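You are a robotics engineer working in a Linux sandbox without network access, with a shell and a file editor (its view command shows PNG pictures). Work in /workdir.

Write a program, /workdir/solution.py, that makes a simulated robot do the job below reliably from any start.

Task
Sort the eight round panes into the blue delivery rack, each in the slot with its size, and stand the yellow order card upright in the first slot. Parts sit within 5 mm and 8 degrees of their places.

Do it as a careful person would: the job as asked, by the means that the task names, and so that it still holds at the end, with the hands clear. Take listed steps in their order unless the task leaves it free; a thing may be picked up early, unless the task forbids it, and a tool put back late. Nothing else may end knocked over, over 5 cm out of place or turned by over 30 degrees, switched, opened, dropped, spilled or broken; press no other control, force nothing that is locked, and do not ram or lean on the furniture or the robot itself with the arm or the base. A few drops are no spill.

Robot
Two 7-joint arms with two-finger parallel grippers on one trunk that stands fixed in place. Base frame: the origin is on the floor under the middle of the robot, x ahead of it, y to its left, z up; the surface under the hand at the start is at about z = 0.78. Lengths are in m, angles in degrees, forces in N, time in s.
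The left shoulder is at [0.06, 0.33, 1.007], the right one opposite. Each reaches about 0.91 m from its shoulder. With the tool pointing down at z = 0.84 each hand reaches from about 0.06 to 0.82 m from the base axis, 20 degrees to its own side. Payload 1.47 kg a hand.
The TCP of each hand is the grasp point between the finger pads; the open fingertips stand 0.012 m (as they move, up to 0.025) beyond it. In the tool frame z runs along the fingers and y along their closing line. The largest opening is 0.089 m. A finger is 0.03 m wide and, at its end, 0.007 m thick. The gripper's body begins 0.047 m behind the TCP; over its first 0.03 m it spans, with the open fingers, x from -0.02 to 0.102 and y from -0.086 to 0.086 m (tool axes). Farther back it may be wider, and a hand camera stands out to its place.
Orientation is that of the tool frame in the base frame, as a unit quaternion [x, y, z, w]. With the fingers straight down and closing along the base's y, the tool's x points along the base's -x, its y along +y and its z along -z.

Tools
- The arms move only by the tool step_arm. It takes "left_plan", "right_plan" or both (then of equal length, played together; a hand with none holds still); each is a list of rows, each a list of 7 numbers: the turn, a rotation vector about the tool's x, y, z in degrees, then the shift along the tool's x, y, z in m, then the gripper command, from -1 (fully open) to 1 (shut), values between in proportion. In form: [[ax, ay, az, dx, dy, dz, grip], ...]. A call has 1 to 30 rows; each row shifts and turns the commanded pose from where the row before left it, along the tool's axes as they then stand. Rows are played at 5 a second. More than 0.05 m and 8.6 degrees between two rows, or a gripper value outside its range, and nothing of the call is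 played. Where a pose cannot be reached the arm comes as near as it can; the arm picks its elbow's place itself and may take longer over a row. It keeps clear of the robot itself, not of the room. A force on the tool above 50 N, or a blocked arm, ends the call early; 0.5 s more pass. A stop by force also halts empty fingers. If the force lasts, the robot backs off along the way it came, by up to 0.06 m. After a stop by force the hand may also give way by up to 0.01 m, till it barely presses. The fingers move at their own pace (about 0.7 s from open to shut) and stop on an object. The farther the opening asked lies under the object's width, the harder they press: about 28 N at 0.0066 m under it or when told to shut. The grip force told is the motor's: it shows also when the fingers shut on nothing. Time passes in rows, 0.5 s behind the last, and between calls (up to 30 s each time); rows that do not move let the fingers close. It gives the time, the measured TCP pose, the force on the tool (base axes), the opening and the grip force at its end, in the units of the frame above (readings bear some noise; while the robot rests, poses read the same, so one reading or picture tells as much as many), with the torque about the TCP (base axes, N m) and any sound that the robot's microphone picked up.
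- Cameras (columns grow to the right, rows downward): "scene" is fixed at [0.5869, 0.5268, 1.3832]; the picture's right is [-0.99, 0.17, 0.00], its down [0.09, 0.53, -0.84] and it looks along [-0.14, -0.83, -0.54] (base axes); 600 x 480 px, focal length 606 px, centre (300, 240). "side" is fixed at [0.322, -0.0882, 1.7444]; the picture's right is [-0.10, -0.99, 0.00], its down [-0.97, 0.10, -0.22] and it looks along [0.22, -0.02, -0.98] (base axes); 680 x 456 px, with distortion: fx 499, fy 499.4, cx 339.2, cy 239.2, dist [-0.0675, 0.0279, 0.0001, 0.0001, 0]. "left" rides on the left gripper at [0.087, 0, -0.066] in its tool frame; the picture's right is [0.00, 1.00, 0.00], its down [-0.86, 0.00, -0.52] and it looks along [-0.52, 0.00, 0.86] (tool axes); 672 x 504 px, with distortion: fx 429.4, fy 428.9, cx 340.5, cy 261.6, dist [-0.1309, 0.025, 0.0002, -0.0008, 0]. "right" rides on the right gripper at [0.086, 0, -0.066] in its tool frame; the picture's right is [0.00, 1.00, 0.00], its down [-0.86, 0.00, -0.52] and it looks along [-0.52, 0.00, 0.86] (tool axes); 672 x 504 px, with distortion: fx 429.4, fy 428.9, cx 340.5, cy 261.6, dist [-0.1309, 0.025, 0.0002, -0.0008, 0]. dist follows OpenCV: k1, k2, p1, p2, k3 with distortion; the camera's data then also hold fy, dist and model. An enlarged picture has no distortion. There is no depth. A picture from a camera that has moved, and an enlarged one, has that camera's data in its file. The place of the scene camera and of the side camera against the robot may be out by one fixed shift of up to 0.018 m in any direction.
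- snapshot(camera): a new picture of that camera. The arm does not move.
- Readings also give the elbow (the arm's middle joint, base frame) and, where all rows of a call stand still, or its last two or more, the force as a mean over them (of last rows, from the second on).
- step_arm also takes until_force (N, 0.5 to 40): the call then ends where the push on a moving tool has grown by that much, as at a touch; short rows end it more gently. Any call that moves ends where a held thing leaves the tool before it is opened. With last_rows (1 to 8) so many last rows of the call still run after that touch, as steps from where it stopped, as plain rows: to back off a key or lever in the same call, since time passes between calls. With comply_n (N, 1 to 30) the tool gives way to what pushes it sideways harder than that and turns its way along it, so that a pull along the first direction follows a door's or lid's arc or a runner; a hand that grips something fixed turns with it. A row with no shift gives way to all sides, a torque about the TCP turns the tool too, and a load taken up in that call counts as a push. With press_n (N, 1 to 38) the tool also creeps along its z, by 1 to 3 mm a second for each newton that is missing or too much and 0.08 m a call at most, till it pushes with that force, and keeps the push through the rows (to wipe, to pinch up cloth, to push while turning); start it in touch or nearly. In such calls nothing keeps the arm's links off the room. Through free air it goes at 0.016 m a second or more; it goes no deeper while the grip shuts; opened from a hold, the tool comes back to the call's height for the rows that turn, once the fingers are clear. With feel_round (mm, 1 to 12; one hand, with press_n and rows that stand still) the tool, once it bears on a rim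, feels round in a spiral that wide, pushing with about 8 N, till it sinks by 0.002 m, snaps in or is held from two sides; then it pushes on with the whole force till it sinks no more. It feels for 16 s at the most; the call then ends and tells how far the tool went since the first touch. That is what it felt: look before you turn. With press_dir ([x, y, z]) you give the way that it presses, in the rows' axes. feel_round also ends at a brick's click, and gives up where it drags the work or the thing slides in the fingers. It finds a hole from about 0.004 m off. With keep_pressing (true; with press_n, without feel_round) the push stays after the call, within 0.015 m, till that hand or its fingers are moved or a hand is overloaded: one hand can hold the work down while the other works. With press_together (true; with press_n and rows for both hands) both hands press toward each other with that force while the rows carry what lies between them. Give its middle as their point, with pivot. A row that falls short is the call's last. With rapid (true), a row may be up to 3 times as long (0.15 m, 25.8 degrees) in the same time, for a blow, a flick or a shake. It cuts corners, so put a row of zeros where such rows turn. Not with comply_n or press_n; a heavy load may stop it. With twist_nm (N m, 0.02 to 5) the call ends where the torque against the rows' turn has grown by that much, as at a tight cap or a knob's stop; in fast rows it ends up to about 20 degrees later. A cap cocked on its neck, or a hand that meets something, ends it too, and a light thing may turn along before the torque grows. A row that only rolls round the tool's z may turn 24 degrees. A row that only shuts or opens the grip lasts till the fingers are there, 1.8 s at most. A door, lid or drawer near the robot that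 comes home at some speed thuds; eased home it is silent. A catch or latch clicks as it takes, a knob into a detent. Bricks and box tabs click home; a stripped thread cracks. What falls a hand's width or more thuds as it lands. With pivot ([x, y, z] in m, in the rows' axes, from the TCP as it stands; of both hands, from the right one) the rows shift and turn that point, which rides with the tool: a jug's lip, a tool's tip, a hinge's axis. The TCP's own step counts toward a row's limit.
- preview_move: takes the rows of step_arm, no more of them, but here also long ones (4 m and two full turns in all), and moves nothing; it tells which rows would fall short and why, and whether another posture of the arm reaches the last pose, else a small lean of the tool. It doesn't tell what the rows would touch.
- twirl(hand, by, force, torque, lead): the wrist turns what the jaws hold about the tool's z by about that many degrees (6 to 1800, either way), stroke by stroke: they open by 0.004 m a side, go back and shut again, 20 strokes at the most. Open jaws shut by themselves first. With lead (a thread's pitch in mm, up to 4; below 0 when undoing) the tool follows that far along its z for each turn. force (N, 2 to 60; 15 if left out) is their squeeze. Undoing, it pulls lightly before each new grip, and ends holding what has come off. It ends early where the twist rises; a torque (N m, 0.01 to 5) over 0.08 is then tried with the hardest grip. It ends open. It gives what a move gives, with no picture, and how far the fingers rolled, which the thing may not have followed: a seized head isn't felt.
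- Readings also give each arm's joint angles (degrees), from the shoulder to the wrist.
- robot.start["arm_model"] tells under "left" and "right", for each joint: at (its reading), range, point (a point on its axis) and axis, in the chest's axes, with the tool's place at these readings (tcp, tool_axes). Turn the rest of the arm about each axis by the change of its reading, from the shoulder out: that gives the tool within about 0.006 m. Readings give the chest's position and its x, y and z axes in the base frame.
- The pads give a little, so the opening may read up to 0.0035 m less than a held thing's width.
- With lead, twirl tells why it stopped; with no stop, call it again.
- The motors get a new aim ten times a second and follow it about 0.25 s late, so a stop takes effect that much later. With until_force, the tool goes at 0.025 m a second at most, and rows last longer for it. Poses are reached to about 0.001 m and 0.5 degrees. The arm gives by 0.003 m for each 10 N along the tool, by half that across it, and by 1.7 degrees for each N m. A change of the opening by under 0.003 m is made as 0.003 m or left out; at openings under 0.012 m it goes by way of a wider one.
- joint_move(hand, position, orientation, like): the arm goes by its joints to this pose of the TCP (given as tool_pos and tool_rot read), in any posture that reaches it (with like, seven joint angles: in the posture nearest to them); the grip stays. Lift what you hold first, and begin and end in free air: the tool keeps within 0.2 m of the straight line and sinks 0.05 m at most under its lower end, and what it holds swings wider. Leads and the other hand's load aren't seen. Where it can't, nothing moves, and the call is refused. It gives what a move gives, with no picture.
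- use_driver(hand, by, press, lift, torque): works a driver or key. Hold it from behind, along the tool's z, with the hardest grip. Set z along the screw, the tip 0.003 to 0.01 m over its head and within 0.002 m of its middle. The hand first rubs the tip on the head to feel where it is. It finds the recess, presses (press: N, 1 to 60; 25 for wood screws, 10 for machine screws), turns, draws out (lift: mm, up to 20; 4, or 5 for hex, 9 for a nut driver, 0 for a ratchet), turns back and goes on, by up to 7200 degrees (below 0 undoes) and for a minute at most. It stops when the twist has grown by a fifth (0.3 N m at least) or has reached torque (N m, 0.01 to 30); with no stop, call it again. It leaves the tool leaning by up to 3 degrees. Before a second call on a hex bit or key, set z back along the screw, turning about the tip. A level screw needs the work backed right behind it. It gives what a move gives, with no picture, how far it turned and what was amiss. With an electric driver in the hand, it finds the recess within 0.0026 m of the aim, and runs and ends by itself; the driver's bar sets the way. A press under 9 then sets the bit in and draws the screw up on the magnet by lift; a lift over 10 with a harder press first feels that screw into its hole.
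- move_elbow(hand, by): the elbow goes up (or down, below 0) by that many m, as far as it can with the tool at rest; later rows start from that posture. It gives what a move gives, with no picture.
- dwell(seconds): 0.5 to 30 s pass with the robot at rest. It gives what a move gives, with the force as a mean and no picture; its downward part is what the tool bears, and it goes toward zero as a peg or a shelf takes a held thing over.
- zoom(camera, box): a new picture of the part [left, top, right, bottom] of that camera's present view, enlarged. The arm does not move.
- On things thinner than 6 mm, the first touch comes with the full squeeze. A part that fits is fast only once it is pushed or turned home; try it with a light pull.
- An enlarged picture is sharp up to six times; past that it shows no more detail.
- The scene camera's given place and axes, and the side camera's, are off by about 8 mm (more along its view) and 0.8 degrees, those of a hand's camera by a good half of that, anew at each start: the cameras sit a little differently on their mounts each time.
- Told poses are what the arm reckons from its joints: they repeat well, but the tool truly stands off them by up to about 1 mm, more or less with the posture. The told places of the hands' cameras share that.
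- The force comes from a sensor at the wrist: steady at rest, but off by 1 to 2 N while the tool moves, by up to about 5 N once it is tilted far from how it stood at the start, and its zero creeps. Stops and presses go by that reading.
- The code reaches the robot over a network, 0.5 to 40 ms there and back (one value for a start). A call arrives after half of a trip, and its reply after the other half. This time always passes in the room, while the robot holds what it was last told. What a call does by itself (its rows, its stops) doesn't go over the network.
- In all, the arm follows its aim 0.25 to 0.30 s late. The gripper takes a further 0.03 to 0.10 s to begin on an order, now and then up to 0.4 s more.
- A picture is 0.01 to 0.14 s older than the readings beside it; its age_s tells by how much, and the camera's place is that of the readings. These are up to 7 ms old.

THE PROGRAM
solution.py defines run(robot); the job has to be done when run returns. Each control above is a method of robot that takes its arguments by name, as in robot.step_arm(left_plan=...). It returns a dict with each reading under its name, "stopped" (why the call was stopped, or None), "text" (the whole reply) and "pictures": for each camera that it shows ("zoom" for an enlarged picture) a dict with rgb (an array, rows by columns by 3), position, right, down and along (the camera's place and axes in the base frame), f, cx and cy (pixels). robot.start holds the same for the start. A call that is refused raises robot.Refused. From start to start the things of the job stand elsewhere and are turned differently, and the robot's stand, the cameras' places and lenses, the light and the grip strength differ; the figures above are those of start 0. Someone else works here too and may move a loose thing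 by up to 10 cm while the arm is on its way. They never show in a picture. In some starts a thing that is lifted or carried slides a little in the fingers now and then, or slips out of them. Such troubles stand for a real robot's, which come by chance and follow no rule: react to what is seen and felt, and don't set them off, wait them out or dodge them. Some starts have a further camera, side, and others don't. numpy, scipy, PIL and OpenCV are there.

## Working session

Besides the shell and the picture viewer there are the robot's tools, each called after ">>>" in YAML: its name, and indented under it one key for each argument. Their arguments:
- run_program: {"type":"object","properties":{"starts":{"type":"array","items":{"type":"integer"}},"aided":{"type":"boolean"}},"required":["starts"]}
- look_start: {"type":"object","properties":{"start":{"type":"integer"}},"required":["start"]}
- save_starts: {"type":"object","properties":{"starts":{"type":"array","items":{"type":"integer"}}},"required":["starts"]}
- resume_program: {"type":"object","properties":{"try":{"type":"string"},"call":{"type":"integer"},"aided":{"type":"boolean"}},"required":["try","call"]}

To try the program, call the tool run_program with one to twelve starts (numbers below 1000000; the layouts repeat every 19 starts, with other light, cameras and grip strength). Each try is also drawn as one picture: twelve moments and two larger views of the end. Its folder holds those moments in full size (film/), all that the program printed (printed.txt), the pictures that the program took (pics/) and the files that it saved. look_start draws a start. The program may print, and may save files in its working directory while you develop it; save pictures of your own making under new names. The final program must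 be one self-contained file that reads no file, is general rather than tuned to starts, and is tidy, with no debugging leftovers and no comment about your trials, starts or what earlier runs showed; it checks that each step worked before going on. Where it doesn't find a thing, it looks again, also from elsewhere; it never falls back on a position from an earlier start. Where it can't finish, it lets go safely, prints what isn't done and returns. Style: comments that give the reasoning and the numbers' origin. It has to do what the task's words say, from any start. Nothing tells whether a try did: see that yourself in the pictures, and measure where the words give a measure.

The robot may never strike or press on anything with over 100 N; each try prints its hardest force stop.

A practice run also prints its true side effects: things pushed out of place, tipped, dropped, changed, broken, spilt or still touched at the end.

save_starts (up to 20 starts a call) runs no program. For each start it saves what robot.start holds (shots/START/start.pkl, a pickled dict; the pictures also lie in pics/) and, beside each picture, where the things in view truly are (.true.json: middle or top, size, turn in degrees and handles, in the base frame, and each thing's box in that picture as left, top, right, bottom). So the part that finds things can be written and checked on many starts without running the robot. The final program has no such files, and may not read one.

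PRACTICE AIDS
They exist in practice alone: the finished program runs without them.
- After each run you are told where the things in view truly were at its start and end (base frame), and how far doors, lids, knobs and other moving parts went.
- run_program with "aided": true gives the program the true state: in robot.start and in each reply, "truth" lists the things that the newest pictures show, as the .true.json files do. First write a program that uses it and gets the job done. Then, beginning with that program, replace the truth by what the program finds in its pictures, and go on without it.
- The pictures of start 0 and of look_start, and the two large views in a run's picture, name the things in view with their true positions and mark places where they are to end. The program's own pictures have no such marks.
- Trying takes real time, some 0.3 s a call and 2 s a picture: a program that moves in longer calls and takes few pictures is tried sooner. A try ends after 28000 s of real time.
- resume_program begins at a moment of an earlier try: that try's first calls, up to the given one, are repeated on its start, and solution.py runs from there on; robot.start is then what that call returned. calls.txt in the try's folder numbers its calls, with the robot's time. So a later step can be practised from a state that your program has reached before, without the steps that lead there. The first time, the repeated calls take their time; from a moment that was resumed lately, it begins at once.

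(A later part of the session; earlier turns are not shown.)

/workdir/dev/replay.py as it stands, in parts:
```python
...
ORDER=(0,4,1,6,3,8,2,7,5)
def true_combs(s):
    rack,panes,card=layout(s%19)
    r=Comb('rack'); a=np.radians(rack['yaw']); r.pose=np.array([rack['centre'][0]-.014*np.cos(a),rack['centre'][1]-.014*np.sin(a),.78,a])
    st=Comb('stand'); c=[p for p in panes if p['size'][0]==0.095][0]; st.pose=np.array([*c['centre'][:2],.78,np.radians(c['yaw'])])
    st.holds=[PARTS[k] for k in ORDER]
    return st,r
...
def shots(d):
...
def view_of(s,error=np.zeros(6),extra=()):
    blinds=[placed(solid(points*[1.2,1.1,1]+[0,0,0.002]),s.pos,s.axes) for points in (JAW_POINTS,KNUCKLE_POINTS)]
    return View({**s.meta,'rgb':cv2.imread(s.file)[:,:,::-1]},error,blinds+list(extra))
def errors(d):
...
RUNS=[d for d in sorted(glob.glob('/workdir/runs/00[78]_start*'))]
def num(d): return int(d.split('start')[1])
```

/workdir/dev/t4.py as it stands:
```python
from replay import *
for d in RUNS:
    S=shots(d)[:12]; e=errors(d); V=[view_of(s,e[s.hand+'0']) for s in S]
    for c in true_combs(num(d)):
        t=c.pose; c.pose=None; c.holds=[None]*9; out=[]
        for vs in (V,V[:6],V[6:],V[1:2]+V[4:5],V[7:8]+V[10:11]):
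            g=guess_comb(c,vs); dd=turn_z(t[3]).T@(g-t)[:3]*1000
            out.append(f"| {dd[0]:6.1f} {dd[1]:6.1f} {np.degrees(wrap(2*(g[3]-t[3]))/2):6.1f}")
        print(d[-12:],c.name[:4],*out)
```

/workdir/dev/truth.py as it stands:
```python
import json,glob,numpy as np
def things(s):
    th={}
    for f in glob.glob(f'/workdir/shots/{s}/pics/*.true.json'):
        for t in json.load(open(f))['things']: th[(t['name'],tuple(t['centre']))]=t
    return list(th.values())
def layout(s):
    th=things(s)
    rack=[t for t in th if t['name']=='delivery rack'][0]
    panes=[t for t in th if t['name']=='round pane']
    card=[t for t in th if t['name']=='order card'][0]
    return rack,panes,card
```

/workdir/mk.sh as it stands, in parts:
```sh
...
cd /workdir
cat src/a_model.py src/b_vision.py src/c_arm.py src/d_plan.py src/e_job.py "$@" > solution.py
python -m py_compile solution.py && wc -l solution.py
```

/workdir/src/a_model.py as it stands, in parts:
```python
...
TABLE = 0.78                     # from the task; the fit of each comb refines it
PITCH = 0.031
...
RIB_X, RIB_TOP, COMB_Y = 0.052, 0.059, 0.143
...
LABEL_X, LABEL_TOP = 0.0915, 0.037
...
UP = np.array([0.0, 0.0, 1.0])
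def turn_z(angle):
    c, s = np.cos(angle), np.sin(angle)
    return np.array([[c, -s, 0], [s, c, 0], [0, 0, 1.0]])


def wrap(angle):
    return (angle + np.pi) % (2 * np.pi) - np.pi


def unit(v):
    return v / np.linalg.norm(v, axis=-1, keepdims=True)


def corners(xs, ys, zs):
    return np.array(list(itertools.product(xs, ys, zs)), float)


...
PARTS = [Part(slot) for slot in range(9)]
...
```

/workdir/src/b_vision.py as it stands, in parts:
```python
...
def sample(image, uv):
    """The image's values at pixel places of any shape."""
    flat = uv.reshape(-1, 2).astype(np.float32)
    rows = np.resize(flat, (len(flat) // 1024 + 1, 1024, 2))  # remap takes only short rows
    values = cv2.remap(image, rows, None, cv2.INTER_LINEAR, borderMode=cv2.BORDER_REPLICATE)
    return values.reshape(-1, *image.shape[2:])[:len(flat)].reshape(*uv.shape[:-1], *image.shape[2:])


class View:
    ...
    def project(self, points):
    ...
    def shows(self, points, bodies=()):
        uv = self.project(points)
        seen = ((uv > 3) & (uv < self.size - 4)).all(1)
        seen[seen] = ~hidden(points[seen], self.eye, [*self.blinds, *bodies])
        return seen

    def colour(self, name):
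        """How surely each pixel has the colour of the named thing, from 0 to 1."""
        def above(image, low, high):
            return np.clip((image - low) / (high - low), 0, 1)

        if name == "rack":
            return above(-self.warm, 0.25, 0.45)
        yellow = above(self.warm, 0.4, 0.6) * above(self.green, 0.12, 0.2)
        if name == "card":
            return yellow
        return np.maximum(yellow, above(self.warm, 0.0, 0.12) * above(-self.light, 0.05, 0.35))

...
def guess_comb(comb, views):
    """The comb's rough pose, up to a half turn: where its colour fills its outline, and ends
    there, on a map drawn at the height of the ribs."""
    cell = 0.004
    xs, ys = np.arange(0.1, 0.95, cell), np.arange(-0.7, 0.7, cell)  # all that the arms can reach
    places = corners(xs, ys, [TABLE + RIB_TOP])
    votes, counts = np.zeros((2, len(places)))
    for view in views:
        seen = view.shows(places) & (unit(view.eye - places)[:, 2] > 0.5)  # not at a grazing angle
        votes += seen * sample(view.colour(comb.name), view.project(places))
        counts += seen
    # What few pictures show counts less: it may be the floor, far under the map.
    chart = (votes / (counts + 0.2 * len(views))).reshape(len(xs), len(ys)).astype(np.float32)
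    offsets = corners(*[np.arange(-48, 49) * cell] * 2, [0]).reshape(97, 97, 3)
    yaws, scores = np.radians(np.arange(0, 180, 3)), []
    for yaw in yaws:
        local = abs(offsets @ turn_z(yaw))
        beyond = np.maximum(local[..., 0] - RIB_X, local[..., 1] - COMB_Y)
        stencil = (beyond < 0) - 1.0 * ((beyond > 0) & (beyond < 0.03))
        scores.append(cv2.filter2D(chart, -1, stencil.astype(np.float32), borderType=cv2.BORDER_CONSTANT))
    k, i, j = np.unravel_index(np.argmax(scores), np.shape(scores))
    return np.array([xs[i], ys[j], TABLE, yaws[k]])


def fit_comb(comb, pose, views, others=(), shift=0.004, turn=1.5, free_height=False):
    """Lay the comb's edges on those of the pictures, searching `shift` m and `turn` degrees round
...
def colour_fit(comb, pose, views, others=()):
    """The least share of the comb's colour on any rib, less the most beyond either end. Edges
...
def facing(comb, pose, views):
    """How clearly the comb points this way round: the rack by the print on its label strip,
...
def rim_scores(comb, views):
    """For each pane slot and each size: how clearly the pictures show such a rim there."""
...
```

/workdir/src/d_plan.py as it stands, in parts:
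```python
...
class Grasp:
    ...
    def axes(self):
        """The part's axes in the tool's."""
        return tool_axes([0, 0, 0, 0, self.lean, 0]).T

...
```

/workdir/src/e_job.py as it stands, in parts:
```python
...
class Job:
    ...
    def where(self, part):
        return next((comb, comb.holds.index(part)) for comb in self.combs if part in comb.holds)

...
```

```bash
cd /workdir; python - <<'E'
s=open('src/b_vision.py').read()
s=s.replace('''        votes += seen * sample(view.colour(comb.name), view.project(places))
''','''        # A flank shows the colour too, beside the outline; under the comb it shows at both heights.
        colour = view.colour(comb.name)
        votes += seen * np.minimum(*(sample(colour, view.project(p)) for p in (places, places - depth * UP)))
''')
s=s.replace('''    votes, counts = np.zeros((2, len(places)))
''','''    depth = RIB_TOP - (LABEL_TOP if comb.is_rack else 0.004)
    votes, counts = np.zeros((2, len(places)))
''')
open('src/b_vision.py','w').write(s)
E
cd dev; time python t4.py
```

```text
s/007_start1 stan |   13.0    1.0    0.0 |    1.1   -0.8    0.0 |   13.0    1.0    0.0 |   13.0    1.0    0.0 |   13.0    1.0    0.0
s/007_start1 rack |   -0.9    0.1    1.0 |   -0.9    0.1    1.0 |   -0.9    0.1    1.0 |   -0.9    0.1    1.0 |   -4.6    1.5    1.0
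s/007_start2 stan |   16.0   -1.7   -2.0 |   16.0    2.3   -2.0 |   24.0   -1.6   -2.0 |   36.0   -1.4   -5.0 |   60.0   -1.0   -2.0
s/007_start2 rack |    0.9    0.4    1.0 |    0.9    0.4    1.0 |   -3.1   -0.1    1.0 |    0.9    0.4    1.0 |   -3.1   -0.1    1.0
s/007_start3 stan |   12.0    0.2   -2.0 |    4.0    0.1   -2.0 |   16.0    0.3   -2.0 |    4.1   -7.9    4.0 |   16.0    0.3   -2.0
s/007_start3 rack |   -0.7    2.5    1.0 |   -6.0    9.7    1.0 |   -0.7    2.5    1.0 |   -7.1   62.3   -2.0 |   -3.2   63.0   -2.0
s/007_start6 stan |   14.1   -5.6   -2.0 |   -2.4   -5.6    4.0 |   22.8   -3.6   -5.0 |   14.1   -5.6   13.0 |   15.0   -1.7   -2.0
s/007_start6 rack |   -4.4    1.5    0.0 |  -16.4   -2.3    0.0 |   -2.0   -1.8    0.0 |  -20.6  -10.3    9.0 |   -7.6   -0.9    3.0
s/007_start7 stan |   -9.7   -2.6    2.0 |  -13.4   -1.1   -1.0 |   14.1   -7.8   -1.0 |  -11.2   -6.3   -1.0 |    8.9  -10.1    5.0
s/007_start7 rack |   -2.8    2.8    0.0 |   -2.8    2.8    0.0 |   -2.8    2.8    0.0 |   73.2   -1.2   -3.0 |   51.2 -171.8  -18.0
s/007_start8 stan |   12.8   -4.0    0.0 |    0.9   -5.9    0.0 |   12.8   -4.0    0.0 |    8.2   -0.7    0.0 |   12.8   -4.0    0.0
s/007_start8 rack |   -1.9   -6.0    0.0 |   -0.3   -9.7    0.0 |    0.1   -0.7    0.0 |   -0.7  -58.0    0.0 |    0.1  -40.1    0.0
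/008_start10 stan |   13.7   -3.7   -1.0 |    5.2   -6.7   -1.0 |   25.6   -5.2   -4.0 |   14.1    0.3   -1.0 |   22.1   -0.7   -4.0
/008_start10 rack |   -2.3    2.6    1.0 |   -2.3    2.6    1.0 |   -2.3    2.6    1.0 |   43.8   15.8   19.0 |    1.5    3.7    1.0
/008_start11 stan |   19.9    2.5    4.0 |   15.9    1.8    1.0 |   40.3    2.0    7.0 |   16.6   -2.1    1.0 |   36.3    1.3    7.0
/008_start11 rack |   -1.0    0.6    0.0 |  -13.0    1.8    0.0 |   -1.0    0.6    0.0 |   -9.0    1.4    0.0 |   -1.0    0.6    0.0
/008_start12 stan |   21.0   -2.0   -3.0 |   17.0   -2.0    3.0 |   41.0   -2.0   -3.0 |   57.0    2.0   -3.0 |   85.0    2.0    3.0
/008_start12 rack |   -0.6   -2.1    1.0 |   -0.6   -2.1    1.0 |    0.8    1.6    1.0 |   -0.6   -2.1    1.0 |    0.8    1.6    1.0
/008_start13 stan |   13.3   -0.2    0.0 |   13.3   -0.2    0.0 |   13.3   -0.2    0.0 |   33.7    0.0    6.0 |   22.6   14.0   -3.0
/008_start13 rack |   -1.1    1.5   -1.0 |   -1.2    5.5   -1.0 |   -1.1    1.5   -1.0 |   -5.2    5.3   -1.0 |   -1.1    1.5   -1.0
/008_start15 stan |   12.1    1.0   -1.0 |    4.4   -1.0    2.0 |   24.7   -0.0   -1.0 |    1.5   -5.8    2.0 |   23.8    3.9    5.0
/008_start15 rack |    0.1    0.7    0.0 |   -1.1    6.2    0.0 |    0.1    0.7    0.0 |    0.1   96.1    0.0 |   -0.2   29.5    0.0
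/008_start16 stan |   37.8  -16.2  -16.0 |  -10.2   -8.1   -1.0 |   41.6  -17.5  -16.0 |    8.8   -2.0    2.0 |   27.7   -8.5   -7.0
/008_start16 rack |  -11.2    2.2   -2.0 |  -27.7    2.2    1.0 |  -11.2    2.2   -2.0 |  -58.8   26.4  -23.0 |  -40.3    1.2   -2.0
/008_start17 stan |   26.3   -9.6  -10.0 |  -10.0   -3.5   -1.0 |   30.0  -11.1  -10.0 |    1.1   -8.0    8.0 |   26.3   -9.6  -10.0
/008_start17 rack |   -3.0    1.6    0.0 |  -19.5    1.0    0.0 |   -3.0    1.6    0.0 |  -35.2    4.3   -9.0 |  -10.9    3.2   -6.0
s/008_start4 stan |   10.4   -1.2   -2.0 |  -10.0   -0.8    1.0 |   14.3   -0.5    1.0 |    2.5   -2.6   -2.0 |   14.3   -0.5    1.0
s/008_start4 rack |    0.8    0.2   -1.0 |    0.8    0.2   -1.0 |    0.8    0.2   -1.0 |   64.8    5.1    2.0 |    8.8    1.3    2.0
s/008_start5 stan |    7.5   -1.2   -1.0 |   -9.0   -1.2   -1.0 |   15.3    0.7   -1.0 |   -0.2   -3.2   -1.0 |   15.3    0.7    2.0
s/008_start5 rack |   -1.5    3.1    1.0 |   -3.4   19.0   -2.0 |   -1.5    3.1    1.0 |    1.0   15.5    1.0 |    1.5   11.6    1.0
s/008_start6 stan |   14.1   -5.6   -2.0 |   -5.3   -0.7    1.0 |   18.0   -6.5   -2.0 |   14.1   -5.6   13.0 |   15.0   -1.7   -2.0
s/008_start6 rack |   -4.4    1.5    0.0 |  -16.4   -2.3    0.0 |   -4.4    1.5    0.0 |  -20.6  -10.3    9.0 |   -7.6   -0.9    3.0
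s/008_start7 stan |   -9.7   -2.6    2.0 |  -13.4   -1.1   -1.0 |   14.1   -7.8   -1.0 |  -11.2   -6.3   -1.0 |    8.9  -10.1    5.0
s/008_start7 rack |   -2.8    2.8    0.0 |   -2.8    2.8    0.0 |   -2.8    2.8    0.0 |   73.2   -1.2   -3.0 |   68.4 -161.6  -27.0
s/008_start9 stan |    9.3   -3.9   -2.0 |    0.5   -5.4    1.0 |   15.8  -10.0   -2.0 |   13.1   -5.0    1.0 |   16.9   -6.2   -2.0
s/008_start9 rack |   -5.0   -1.3    1.0 |  -16.9   -2.8   -2.0 |   -1.0   -0.8    1.0 |  -13.4    1.7   -2.0 |   -1.0   -0.8    1.0
real	0m45.512s
user	1m14.056s
sys	0m0.188s
```

```bash
cd /workdir/dev; cat > t6.py <<'E'
from replay import *
import warnings; warnings.simplefilter('ignore')
cell=0.003
xs,ys=np.arange(0.1,0.95,cell),np.arange(-0.7,0.7,cell)
places=corners(xs,ys,[TABLE+RIB_TOP])
offsets=corners(*[np.arange(-64,65)*cell]*2,[0]).reshape(129,129,3)
yaws=np.radians(np.arange(0,180,2))
def stencils(w):
    out=[]
    for yaw in yaws:
        local=abs(offsets@turn_z(yaw)); beyond=np.maximum(local[...,0]-RIB_X,local[...,1]-COMB_Y)
        out.append(((beyond<0)*(1-w*np.cos(2*np.pi*local[...,1]/PITCH))-1.0*((beyond>0)&(beyond<0.03))).astype(np.float32))
    return out
ST={w:stencils(w) for w in (0,3)}
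def best(chart,st):
    sc=[cv2.filter2D(chart,-1,s,borderType=cv2.BORDER_CONSTANT) for s in st]
    k,i,j=np.unravel_index(np.argmax(sc),np.shape(sc)); return np.array([xs[i],ys[j],TABLE,yaws[k]])
for d in RUNS[:5]+RUNS[6:15]+RUNS[-1:]:
    S=shots(d)[:12]; e=errors(d); V=[view_of(s,e[s.hand+'0']) for s in S]
    t=true_combs(num(d))[0].pose; A=[];B=[]
    for v in V:
        seen=v.shows(places)&(unit(v.eye-places)[:,2]>.5); uv=v.project(places)
        col=np.clip(v.warm/.25,0,1)*np.clip(-v.light/.2,0,1)
        a=sample(col,uv); b=np.minimum(a,sample(col,v.project(places-.055*UP))); a[~seen]=np.nan; b[~seen]=np.nan; A.append(a);B.append(b)
    out=[]
    for X in (A,B):
      n=np.isfinite(X).sum(0)
      for f in (np.nanmean,np.nanmedian):
        chart=(np.nan_to_num(f(X,0))*n/(n+2.4)).reshape(len(xs),len(ys)).astype(np.float32)
        for w in ST:
            g=best(chart,ST[w]); dd=turn_z(t[3]).T@(g-t)[:3]*1000
            out.append(f"|{dd[0]:4.0f}{dd[1]:4.0f}{np.degrees(wrap(2*(g[3]-t[3]))/2):4.0f}")
    print(d[-12:],*out,flush=True)
E
time python t6.py
```

```text
s/007_start1 |   3   1   1 |   6  -1   1 |   6  -1   1 |   9  -1   1 |   9  -1   1 |   9  -1   1 |  12  -0   1 |   9  -1   1
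s/007_start2 |  47   1   1 |  41   1   1 |  23   0   1 |  20  -3   1 |  14   0   1 |  11   0   1 |  14   0   1 |  14  -3   1
s/007_start3 |   4  -2   1 |   4  -2   1 |   7   1   1 |   7  -2   1 |  10  -2   1 |  10   1   1 |  10   1   1 |  10   1   1
s/007_start6 |   2  -6   0 |  -0  -2   0 |   3   0   0 |   9  -1   0 |  11  -5   0 |   9  -1   0 |  12  -2   0 |  12  -2   0
s/007_start7 | -17  -6   8 |  -3  -2   0 |  -4  -5   0 |  -6  -1   0 | -10  -3   2 |  -6  -1   2 |  -8  -6   2 |  -6  -1   0
/008_start10 |  34  -6  -7 |   5  -3   1 |  17  -4  -7 |  11  -3   1 |  14  -4  -1 |  14  -1   1 |  14  -1  -1 |  17  -1   1
/008_start11 |  45   5   4 |  36   0   2 |  42   4   4 |  28  -1   2 |  15   3   2 |  12  -1   2 |  48   5   6 |  34  -0   2
/008_start12 |  54  -1   0 |  45  -1   0 |  39  -1   0 |  24  -1   0 |  12  -1   0 |  12  -1   0 |  21  -1   4 |  15  -1   0
/008_start13 |  45  -3   0 |  41  -0   2 |  29  -0   0 |  26  -1   2 |  10  -1   0 |  10  -1   0 |  11  -4   0 |  13  -0   2
/008_start15 |  41   3   0 |   4  -0   0 |  10   1   2 |  11  -1   2 |  13   2   0 |  11  -1   0 |  13   2   0 |  14  -1   0
/008_start16 |  31 -14 -13 |   1  -0   1 |   3  -4  -1 |   4  -1  -1 |   8  -6   1 |  10  -0   1 |  55  -9  -3 |  46   0   1
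/008_start17 |  29 -10 -12 |   3  -2   0 |  31 -14 -16 |  10  -2   0 |  13  -3  -2 |  10  -2   0 |  32 -11 -14 |  13  -3   0
s/008_start4 |   1   1   0 |   1  -2   0 |   1   1   0 |   1  -2   0 |   7  -1   0 |   7  -1   0 |   7  -1   0 |   7  -1   0
s/008_start5 |  -1  -0   0 |  -1  -0   0 |   2   0   0 |  -1  -0   0 |   2   0   0 |   2   0   0 |   2   0   0 |   2   0   0
s/008_start9 |   1  -6  -1 |   3   0  -1 |   5  -4  -1 |  10   1  -1 |   8  -5  -1 |  10   1  -1 |  10  -8  -1 |  13   0  -1
real	0m48.529s
user	0m54.925s
sys	0m0.336s
```

```bash
cd /workdir; python - <<'E'
s=open('src/b_vision.py').read()
s=s.replace("    cell = 0.004\n    xs, ys = np.arange(0.1","    cell = 0.003\n    xs, ys = np.arange(0.1")
s=s.replace('''    offsets = corners(*[np.arange(-48, 49) * cell] * 2, [0]).reshape(97, 97, 3)
    yaws, scores = np.radians(np.arange(0, 180, 3)), []
''','''    offsets = corners(*[np.arange(-64, 65) * cell] * 2, [0]).reshape(129, 129, 3)
    yaws, scores = np.radians(np.arange(0, 180, 2)), []
''')
s=s.replace('''        stencil = (beyond < 0) - 1.0 * ((beyond > 0) & (beyond < 0.03))
        scores.append(cv2.filter2D(chart, -1, stencil.astype(np.float32), borderType=cv2.BORDER_CONSTANT))
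    k, i, j = np.unravel_index(np.argmax(scores), np.shape(scores))
    return np.array([xs[i], ys[j], TABLE, yaws[k]])
''','''        stripes = 1 - 3 * np.cos(2 * np.pi * local[..., 1] / PITCH)  # colour on the ribs, none between
        stencil = np.where(beyond < 0, stripes, -1.0 * (beyond < 0.03)).astype(np.float32)
        _, score, _, (j, i) = cv2.minMaxLoc(cv2.filter2D(chart, -1, stencil, borderType=cv2.BORDER_CONSTANT))
        scores.append((score, xs[i], ys[j], TABLE, yaw))
    return np.array(max(scores)[1:])
''')
s=s.replace("    yaws, scores = np.radians(np.arange(0, 180, 2)), []\n    for yaw in yaws:","    scores = []\n    for yaw in np.radians(np.arange(0, 180, 2)):")
s=s.replace('''            return above(-self.warm, 0.25, 0.45)
''','''            return above(-self.warm, 0.2, 0.45) * above(self.light, -1.4, -0.8)
''')
s=s.replace("np.maximum(yellow, above(self.warm, 0.0, 0.12) * above(-self.light, 0.05, 0.35))","above(self.warm, 0, 0.25) * above(-self.light, 0, 0.2)")
open('src/b_vision.py','w').write(s)
E
cd dev; cat > t4.py <<'E'
from replay import *
for d in RUNS[:5]+RUNS[6:15]+RUNS[-1:]+RUNS[5:6]:
    S=shots(d)[:12]; e=errors(d); V=[view_of(s,e[s.hand+'0']) for s in S]
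    for c in true_combs(num(d)):
        t=c.pose; c.pose=None; c.holds=[None]*9; out=[]
        def diff(g):
            dd=turn_z(t[3]).T@(g-t)[:3]*1000; return f"|{dd[0]:5.1f}{dd[1]:5.1f}{np.degrees(wrap(2*(g[3]-t[3]))/2):5.1f}"
        t0=time.time(); g=guess_comb(c,V); out.append(diff(g))
        g[3]=t[3]+wrap(2*(g[3]-t[3]))/2
        for flip in (0,np.pi):
            p,q=fit_comb(c,g+[0,0,0,flip],V,shift=.022,turn=3.5); out+=[diff(p),f"q{q:.2f} f{facing(c,p,V):.2f}"]
            if not flip: c.pose=p
        r,b=colour_fit(c,c.pose,V); out+=[f"{np.nanmin(r):.2f} {np.nanmax(b):.2f}",f"{time.time()-t0:.1f}s"]
        if not c.is_rack:
            t0=time.time(); R=rim_scores(c,V); i,j=linear_sum_assignment(-R)
            true=R[np.arange(8),np.array(ORDER[1:])-1]; R2=R.copy(); R2[np.arange(8),np.array(ORDER[1:])-1]=0
            out+=[tuple(j+1)==ORDER[1:],true,true-R2.max(1),f"{time.time()-t0:.1f}s"]
        print(d[-7:],c.name[:4],*out,flush=True)
E
time python t4.py
```

```text
_start1 stan |  9.2 -0.6  1.0 | -0.6  0.7  0.0 q0.53 f0.84 | -0.6  0.8  0.0 q0.49 f0.00 0.39 0.00 2.5s True [0.74 0.73 0.66 0.71 0.65 0.73 0.69 0.71] [0.23 0.35 0.24 0.17 0.2  0.11 0.19 0.15] 1.6s
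_start1 rack | -0.6 -2.1  0.0 | -0.3 -0.3  0.1 q0.60 f0.39 | -0.4 -0.4  0.1 q0.50 f-0.02 1.00 0.00 2.7s
_start2 stan | 11.0  0.2  1.0 | -0.2  0.0 -0.6 q0.49 f0.75 | -0.2  0.1 -0.6 q0.46 f0.00 0.29 0.00 2.0s True [0.7  0.71 0.68 0.65 0.61 0.66 0.68 0.67] [0.15 0.25 0.27 0.19 0.2  0.02 0.01 0.08] 1.4s
_start2 rack | -1.3  1.1  1.0 |  0.2  0.3  0.2 q0.66 f0.36 |  0.2  0.2  0.3 q0.56 f-0.02 1.00 0.00 2.4s
_start3 stan | 10.0  1.2  1.0 | -0.9  0.4  0.1 q0.48 f0.91 | -0.9  0.5  0.0 q0.46 f0.00 0.21 0.00 2.2s True [0.64 0.68 0.58 0.64 0.57 0.66 0.59 0.64] [0.24 0.3  0.19 0.12 0.14 0.04 0.15 0.22] 1.6s
_start3 rack | -1.3  0.3  0.0 |  1.0  0.3 -0.1 q0.61 f0.34 |  0.8  0.3 -0.2 q0.51 f-0.02 1.00 0.05 2.1s
_start6 stan |  9.0 -1.2  0.0 |  0.3  0.3 -0.4 q0.42 f0.90 |  0.3  0.3 -0.4 q0.40 f0.00 0.28 0.00 2.3s True [0.67 0.73 0.66 0.71 0.59 0.66 0.65 0.67] [0.19 0.3  0.16 0.08 0.11 0.07 0.19 0.21] 1.7s
_start6 rack | -2.4  0.4  0.0 |  0.2  1.3 -0.3 q0.58 f0.36 |  0.1  1.3 -0.3 q0.43 f0.03 1.00 0.00 2.1s
_start7 stan | -5.8 -0.9  2.0 |  0.8 -0.4  0.3 q0.46 f0.93 |  0.8 -0.4  0.3 q0.43 f0.00 0.22 0.01 2.5s True [0.65 0.67 0.59 0.63 0.53 0.61 0.54 0.55] [0.16 0.23 0.13 0.08 0.14 0.12 0.18 0.2 ] 1.9s
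_start7 rack | -2.9  1.8  0.0 | -1.5  0.6  0.2 q0.50 f0.37 | -1.9  0.6 -0.0 q0.45 f-0.01 1.00 0.00 1.6s
start10 stan | 14.0 -0.7  1.0 |  0.2  0.2 -0.4 q0.42 f0.87 |  0.2  0.2 -0.4 q0.41 f0.00 0.18 0.01 2.2s True [0.61 0.63 0.58 0.62 0.56 0.58 0.59 0.61] [0.19 0.29 0.17 0.07 0.12 0.03 0.14 0.2 ] 1.6s
start10 rack | -1.5 -0.3  0.0 | -1.3  0.9 -0.2 q0.53 f0.33 | -1.4  0.9 -0.2 q0.43 f0.00 1.00 0.00 2.0s
start11 stan | 12.3 -0.9  2.0 |  0.2 -0.3  0.5 q0.41 f0.66 |  0.2 -0.3  0.5 q0.39 f0.00 0.26 0.00 2.2s True [0.67 0.7  0.66 0.62 0.57 0.67 0.6  0.67] [0.19 0.31 0.18 0.09 0.22 0.11 0.18 0.13] 1.6s
start11 rack | -1.8  2.7  0.0 | -0.3  1.0  0.2 q0.54 f0.34 | -0.6  0.9  0.3 q0.43 f0.01 0.99 0.00 2.6s
start12 stan | 12.0 -1.0  0.0 | -0.5 -0.3 -0.3 q0.49 f0.67 | -0.5 -0.2 -0.3 q0.45 f0.01 0.32 0.00 1.8s True [0.66 0.69 0.63 0.58 0.54 0.62 0.59 0.62] [ 0.18  0.28  0.23  0.14  0.17 -0.   -0.    0.11] 1.2s
start12 rack | -1.1  2.3  0.0 |  0.3  1.1  0.1 q0.58 f0.35 |  0.2  1.1  0.1 q0.50 f0.01 0.99 0.00 2.3s
start13 stan | 10.4 -0.9  0.0 | -1.2 -0.3  0.4 q0.47 f0.86 | -1.3 -0.3  0.4 q0.44 f0.00 0.27 0.01 1.9s True [0.59 0.73 0.64 0.7  0.66 0.67 0.67 0.75] [0.21 0.31 0.15 0.04 0.12 0.09 0.23 0.26] 1.3s
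start13 rack | -1.0  0.5  0.0 |  0.3  0.2 -0.4 q0.68 f0.38 |  0.3  0.2 -0.4 q0.56 f-0.01 0.99 0.00 2.5s
start15 stan | 10.7 -1.5  0.0 |  0.3 -0.5 -0.2 q0.43 f0.58 |  0.3 -0.6 -0.2 q0.42 f0.00 0.29 0.01 2.0s True [0.7  0.72 0.67 0.7  0.61 0.67 0.62 0.64] [0.32 0.28 0.19 0.13 0.22 0.13 0.2  0.14] 1.5s
start15 rack |  1.0  0.1  1.0 | -0.5  0.2 -0.1 q0.52 f0.34 | -0.5  0.2 -0.1 q0.45 f0.00 1.00 0.00 2.0s
start16 stan | 10.4 -0.4  1.0 | -0.8  0.1  0.4 q0.36 f0.93 | -0.7  0.2  0.4 q0.34 f0.00 0.16 0.04 2.4s True [0.59 0.64 0.56 0.58 0.51 0.54 0.52 0.53] [0.15 0.24 0.15 0.09 0.14 0.09 0.18 0.18] 1.7s
start16 rack |-15.8  0.2  0.0 | -1.4 -0.0  0.7 q0.48 f0.29 | -0.8 -0.2  0.6 q0.35 f0.01 1.00 0.00 2.0s
start17 stan | 10.0 -1.9  0.0 |  1.3 -0.6 -0.0 q0.44 f0.82 |  1.3 -0.6 -0.0 q0.42 f0.00 0.19 0.03 2.7s True [0.76 0.77 0.73 0.75 0.64 0.68 0.63 0.68] [0.2  0.27 0.19 0.14 0.17 0.1  0.2  0.2 ] 1.9s
start17 rack | -4.2  0.8  0.0 |  2.3 -0.3 -0.1 q0.49 f0.33 |  1.7 -0.0  0.2 q0.39 f-0.01 1.00 0.00 2.2s
_start4 stan |  7.2 -0.8  0.0 | -0.7 -0.9 -0.1 q0.46 f0.71 | -0.6 -0.8 -0.1 q0.43 f0.00 0.37 0.01 2.7s True [0.69 0.71 0.63 0.69 0.61 0.69 0.66 0.65] [0.2  0.36 0.2  0.12 0.15 0.04 0.17 0.16] 1.9s
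_start4 rack |  0.8  0.2  0.0 |  0.6  0.0 -0.3 q0.58 f0.35 |  0.7 -0.0 -0.3 q0.51 f-0.00 1.00 0.00 2.0s
_start5 stan |  1.9  0.5  0.0 | -0.1 -0.1  0.5 q0.51 f0.68 | -0.1 -0.0  0.5 q0.48 f0.00 0.55 0.06 2.6s True [0.74 0.79 0.69 0.74 0.64 0.72 0.67 0.67] [0.3  0.35 0.26 0.18 0.21 0.06 0.2  0.14] 1.8s
_start5 rack | -2.2  1.0 -1.0 |  0.2 -0.8  0.3 q0.60 f0.35 | -0.1 -0.9  0.3 q0.50 f-0.01 1.00 0.17 1.9s
_start9 stan |  9.8  1.2 -1.0 | -1.1  1.0  0.2 q0.37 f0.79 | -1.1  1.2  0.2 q0.35 f0.00 0.19 0.02 2.3s True [0.59 0.65 0.54 0.59 0.51 0.6  0.52 0.54] [0.11 0.22 0.06 0.04 0.13 0.09 0.22 0.26] 1.7s
_start9 rack | -3.2  0.9 -1.0 | -1.1  0.1 -0.1 q0.62 f0.21 | -1.1  0.0 -0.1 q0.50 f0.02 1.00 0.00 2.5s
_start8 stan | 10.2 -0.4 -1.0 | -0.2 -0.8 -0.4 q0.43 f0.93 | -0.2 -0.8 -0.4 q0.42 f0.00 0.21 0.00 2.6s True [0.6  0.69 0.59 0.64 0.59 0.62 0.61 0.63] [0.13 0.23 0.12 0.08 0.18 0.09 0.3  0.29] 1.8s
_start8 rack |  0.1 -0.7  0.0 | -0.3  0.1 -0.3 q0.58 f0.35 |  0.0  0.1 -0.4 q0.49 f-0.01 1.00 0.06 2.2s
real	1m41.462s
user	2m10.531s
sys	0m8.398s
```

```bash
cd /workdir/dev; cat >> replay.py <<'E'
def held_truth(s):
    "the part in the fingers by the truth: (part, middle in the tool's axes, tilt)"
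    if s.gap>0.008 or not s.truth: return None
    for t in s.truth:
        if t['name'] in('round pane','order card') and np.linalg.norm(t['centre']-s.pos)<0.12:
            m=s.axes.T@(t['centre']-s.pos)
            if abs(m[1])<0.004:
                return PARTS[0 if t['name']=='order card' else int(round((t['size'][0]-.065)/.01))],m,t['tilt']
E
cat > t7.py <<'E'
from replay import *
ims=[]
for d,ns in (('008_start13',(44,46,154,156,190,192)),('008_start15',(45,47,176,178)),('008_start9',(44,46))):
    d='/workdir/runs/'+d; e=errors(d)
    for s in shots(d):
        h=held_truth(s)
        if h and (s.n in ns or s.n-2 in ns[:1]):
            v=view_of(s,e[s.hand]); im=cv2.resize(cv2.imread(s.file),None,fx=2,fy=2,interpolation=cv2.INTER_CUBIC)
            part,m,_=h; a=np.linspace(0,2*np.pi,400)
            pts=s.pos+(m*[1,0,1]+part.half_width*np.column_stack([np.cos(a),0*a,np.sin(a)]))@s.axes.T
            uv=v.project(pts)*2+.5
            for k in (uv[:,1].argmin(),uv[:,1].argmax()): cv2.line(im,(int(uv[k,0])+40,int(uv[k,1])),(int(uv[k,0])+60,int(uv[k,1])),(0,0,255),1)
            c=int(uv[:,0].mean()); ims.append(im[:,c-70:c+70]); print(s.n,part.name,m*1000,uv[:,1].min()/2,uv[:,1].max()/2)
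cv2.imwrite('/workdir/v/a.png',np.hstack(ims))
E
python t7.py
```

```text
46 the 145 mm pane [-0.38  0.89 66.17] 82.50082964667138 496.7140579649095
154 the 85 mm pane [-2.17  0.23 60.4 ] 182.50445534570048 418.9314613611365
156 the 85 mm pane [-1.15  0.5  60.87] 179.292842398505 415.8938305671522
190 the order card [-1.88 -0.09 39.48] 225.89218634266066 451.8164000371008
192 the order card [-1.9   0.73 39.1 ] 226.47940486809722 452.9482674362747
45 the 145 mm pane [ 0.06 -0.43 78.25] 44.697845667818 451.33913069875723
47 the 145 mm pane [ 1.44 -0.53 78.2 ] 40.106825620924695 448.91841899630083
176 the 75 mm pane [-0.12 -0.83 35.36] 194.63631540186287 441.61834390923116
178 the 75 mm pane [-0.25 -0.46 41.04] 188.01118250635642 425.65919740335744
44 the 145 mm pane [-2.36 -0.38 66.46] 84.49944587101464 518.725932421271
46 the 145 mm pane [-2.66  0.2  66.5 ] 85.50016769789056 519.1014475324164
```

View /workdir/v/a.png

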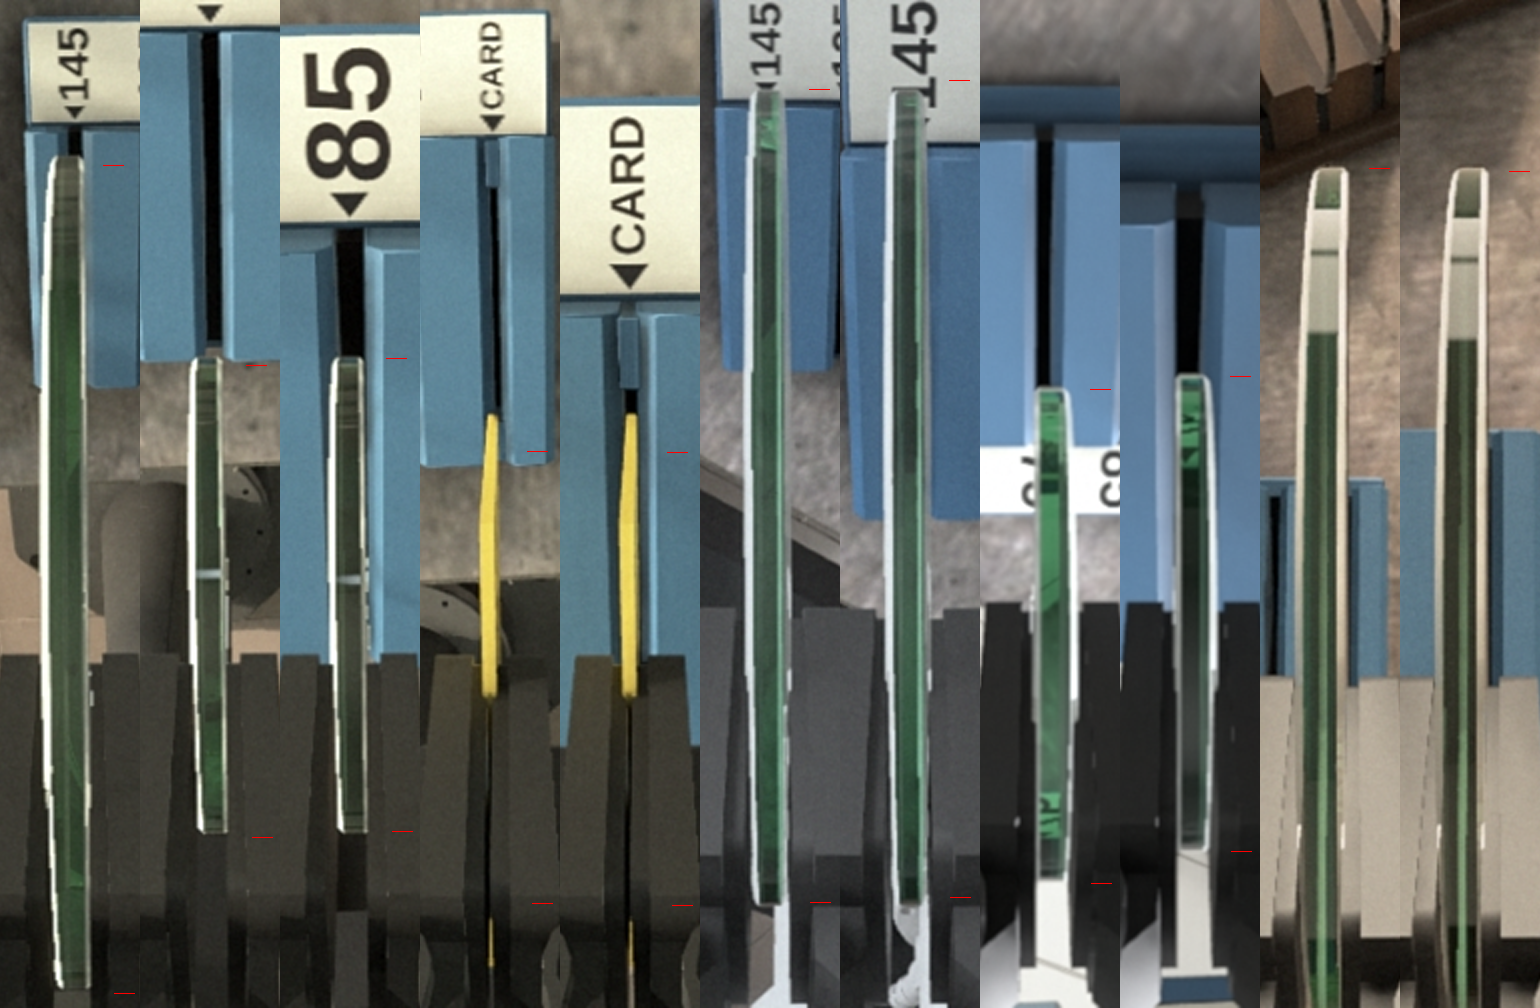

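```bash
cd /workdir/dev; cat > t8.py <<'E'
from replay import *
for d in RUNS:
    L=pickle.load(open(d+'/log.pkl','rb')); prev=None; k0=0
    for n,name,k,r,p in L:
        if 'left_tool_pos' not in r or not r.get('truth'): continue
        cur=None
        for h in('left','right'):
            if r[h+'_finger_gap']<.007:
                A=Rotation.from_quat(r[h+'_tool_rot']).as_matrix()
                for t in r['truth']:
                    if t['name'] in('round pane','order card'):
                        m=A.T@(np.array(t['centre'])-r[h+'_tool_pos'])
                        if abs(m[1])<.004 and np.linalg.norm(m)<.13: cur=(m,A,r[h+'_tool_pos'][2],t['size'][0],r['t'],t['tilt'])
        if cur and not prev: t0=r['t']; z0=cur[2]; k0=n
        if cur and prev and np.linalg.norm(cur[0]-prev[0])>.0022:
            print(d[-11:],n,'call',n-k0,'guarded' if 'until_force' in k else '       ',cur[3],'t %.1f-%.1f'%(prev[4]-t0,cur[4]-t0),'z %.0f-%.0f'%((prev[2]-z0)*1e3,(cur[2]-z0)*1e3),cur[1]@(cur[0]-prev[0])*1000,cur[5])
        prev=cur
E
python t8.py; python - <<'E'
import pickle
for d,n in (('007_start6',105),('007_start7',169)):
    L=pickle.load(open(f'/workdir/runs/{d}/log.pkl','rb'))
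    print(L[n-2][3]['t'],L[n-1][3]['text'][:1200]); print([ (t['centre'],t['size'][0]) for t in L[n-1][3]['truth'] if t['name']=='round pane'])
E
```

```text
/007_start1 72 call 10 guarded 0.135 t 15.3-18.3 z 55-7 [ 0.66 -0.94 -5.78] 90
/007_start1 178 call 4         0.085 t 6.0-11.2 z 175-176 [ 0.26  0.52 -3.92] 90
/007_start3 49 call 6         0.145 t 9.5-11.7 z 171-54 [-0.95  0.59 -5.36] 90
/007_start3 90 call 6         0.125 t 9.7-11.9 z 172-55 [ 0.58  0.28 -4.9 ] 90
/007_start3 106 call 1 guarded 0.115 t 0.0-2.9 z 0-57 [  1.03  -0.05 -15.73] 90
/007_start3 111 call 6         0.115 t 9.4-11.7 z 174-55 [-1.58 -0.15 -5.38] 90
/007_start6 46 call 4         0.145 t 6.8-10.0 z 171-170 [-0.4  -0.66 -5.73] 90
/007_start6 105 call 1 guarded 0.115 t 0.0-2.5 z 0-49 [  0.07   0.22 -49.26] 89
/007_start7 149 call 4         0.095 t 6.0-11.5 z 175-173 [-0.05  1.11 -5.  ] 90
/007_start7 169 call 1 guarded 0.085 t 0.0-3.1 z 0-59 [  0.1   1.2 -59.2] 90
/007_start8 104 call 1 guarded 0.115 t 0.0-2.9 z 0-57 [-0.74 -1.18 -2.96] 90
/007_start8 106 call 3         0.115 t 4.2-6.0 z 56-173 [ 0.32 -1.08 -3.8 ] 90
/007_start8 127 call 4         0.105 t 6.0-12.5 z 174-174 [ 0.64 -0.14 -7.1 ] 90
/007_start8 154 call 10 guarded 0.095 t 14.0-17.2 z 58-4 [-0.02 -0.03 -3.63] 90
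008_start12 43 call 3         0.145 t 4.5-8.1 z 171-170 [-1.2  -1.44 -3.05] 90
008_start12 117 call 2         0.105 t 2.9-4.7 z 58-174 [-0.64  0.25 -5.59] 90
008_start13 65 call 5         0.135 t 8.6-10.8 z 171-56 [-0.58 -0.15 -2.5 ] 90
008_start13 151 call 1 guarded 0.085 t 0.0-3.0 z 0-60 [ -0.71   0.24 -25.51] 91
008_start13 189 call 3         0.072 t 4.3-8.6 z 162-162 [ -0.59   0.81 -10.21] 0
008_start15 42 call 1 guarded 0.145 t 0.0-2.9 z 0-54 [  0.4  -0.4 -13.4] 90
008_start15 62 call 3         0.135 t 4.7-9.5 z 172-172 [-0.71 -1.27 -5.71] 90
008_start15 81 call 3         0.125 t 4.9-9.7 z 171-172 [ 0.44 -0.02 -5.2 ] 90
008_start15 83 call 5         0.125 t 9.7-11.9 z 172-54 [ 0.1   0.69 -3.6 ] 90
008_start15 174 call 3         0.075 t 4.7-11.5 z 176-174 [ 0.73 -0.5  -3.8 ] 90
008_start15 177 call 6         0.075 t 12.7-15.0 z 175-59 [-0.26  0.26 -5.71] 90
008_start16 64 call 5         0.135 t 7.6-10.0 z 171-55 [-0.23  1.06 -3.6 ] 90
008_start16 158 call 5         0.085 t 8.2-10.4 z 178-60 [-0.   0.  -3.8] 90
/008_start4 60 call 3         0.135 t 4.7-10.6 z 172-173 [ 0.51 -1.26 -6.6 ] 90
/008_start4 96 call 3         0.115 t 4.7-10.6 z 173-173 [ 0.77 -1.02 -7.09] 90
/008_start4 116 call 5         0.105 t 11.2-13.4 z 174-57 [-0.1  0.3 -2.6] 90
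/008_start4 185 call 2         0.072 t 2.5-4.2 z 46-162 [-0.   -0.1  -7.29] 1
/008_start5 41 call 3         0.145 t 4.5-8.0 z 170-171 [ 0.25  0.08 -5.7 ] 90
/008_start5 57 call 1 guarded 0.135 t 0.0-2.8 z 0-55 [ -0.53  -0.69 -13.9 ] 90
/008_start5 130 call 2         0.095 t 2.9-4.7 z 58-175 [ 0.36 -0.05 -3.9 ] 90
/008_start5 149 call 3         0.085 t 4.7-8.3 z 176-177 [-0.44 -0.19 -6.4 ] 90
/008_start6 62 call 3         0.135 t 5.3-8.9 z 171-173 [ 0.63 -0.62 -2.19] 90
/008_start6 80 call 3         0.125 t 4.7-7.7 z 173-173 [-0.28 -0.71 -8.5 ] 90
/008_start7 62 call 3         0.135 t 4.5-8.0 z 171-172 [-0.32  1.14 -2.77] 90
178.1 t: 180.6
left_tool_pos: [0.6515, 0.1526, 0.9574]
left_tool_rot: [0.774, -0.609, 0.136, 0.11]
left_ft_force: [-0.1, -0.1, 0.1]
left_ft_torque: [0.02, 0.04, 0.0]
left_finger_gap: 0.0
left_grasp_force: 17.9
left_joint angles: [6.4, 23.0, 5.4, 92.0, 19.1, 58.2, -74.4]
left_elbow: [0.2211, 0.3072, 1.2559]
right_tool_pos: [0.2408, -0.5996, 1.1305]
right_tool_rot: [-0.08, 0.997, 0.0, 0.001]
right_ft_force: [-0.4, 0.0, 0.1]
right_ft_torque: [0.0, -0.06, 0.0]
right_finger_gap: 0.0188
right_grasp_force: 0.0
right_joint angles: [-152.8, 54.6, 136.9, 113.0, -36.0, 108.7, 156.4]
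right_elbow: [-0.1158, -0.4609, 1.2082]
left joints allow a turn about the tool's z of: [140.0, -260.0]
chest position: [0.0, 0.0001, 1.007]
chest axes: [[1.0, 0.0, 0.0], [0.0, 1.0, 0.0], [0.0, 0.0, 1.0]]
stopped in row 11 (left hand): the held thing left the tool; the commanded pose is now the measured one
[([0.444, 0.085, 0.854], 0.105), ([0.474, 0.092, 0.837], 0.075), ([0.551, -0.208, 0.866], 0.125), ([0.534, 0.107, 0.849], 0.095), ([0.6, -0.245, 0.878], 0.145), ([0.594, 0.122, 0.843], 0.085), ([0.575, -0.227, 0.872], 0.135), ([0.655, 0.136, 0.86], 0.115)]
299.7 t: 302.8
left_tool_pos: [0.2378, 0.599, 1.1289]
left_tool_rot: [0.981, 0.195, 0.001, 0.0]
left_ft_force: [0.1, -0.3, -0.3]
left_ft_torque: [0.06, 0.02, 0.0]
left_finger_gap: 0.0188
left_grasp_force: 0.1
left_joint angles: [6.7, -42.6, -38.2, 115.5, -25.2, 99.3, -5.3]
left_elbow: [-0.1029, 0.382, 1.25]
right_tool_pos: [0.6305, -0.0252, 0.9377]
right_tool_rot: [0.829, -0.559, 0.001, 0.0]
right_ft_force: [0.0, 0.0, 0.1]
right_ft_torque: [0.01, 0.0, 0.0]
right_finger_gap: 0.0
right_grasp_force: 18.2
right_joint angles: [-119.5, -50.8, 121.9, 66.8, 41.5, 82.6, 76.6]
right_elbow: [0.219, -0.1389, 1.1711]
right joints allow a turn about the tool's z of: [100.0, -270.0]
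chest position: [0.0, -0.0001, 1.007]
chest axes: [[1.0, 0.0, 0.0], [0.0, 1.0, 0.0], [0.0, 0.0, 1.0]]
stopped in row 12 (right hand): the held thing left the tool; the commanded pose is now the measured one
[([0.567, -0.289, 0.854], 0.105), ([0.517, -0.071, 0.837], 0.075), ([0.505, -0.296, 0.866], 0.125), ([0.598, -0.285, 0.849], 0.095), ([0.444, -0.302, 0.878], 0.145), ([0.631, -0.024, 0.843], 0.085), ([0.475, -0.299, 0.872], 0.135), ([0.536, -0.292, 0.86], 0.115)]
```

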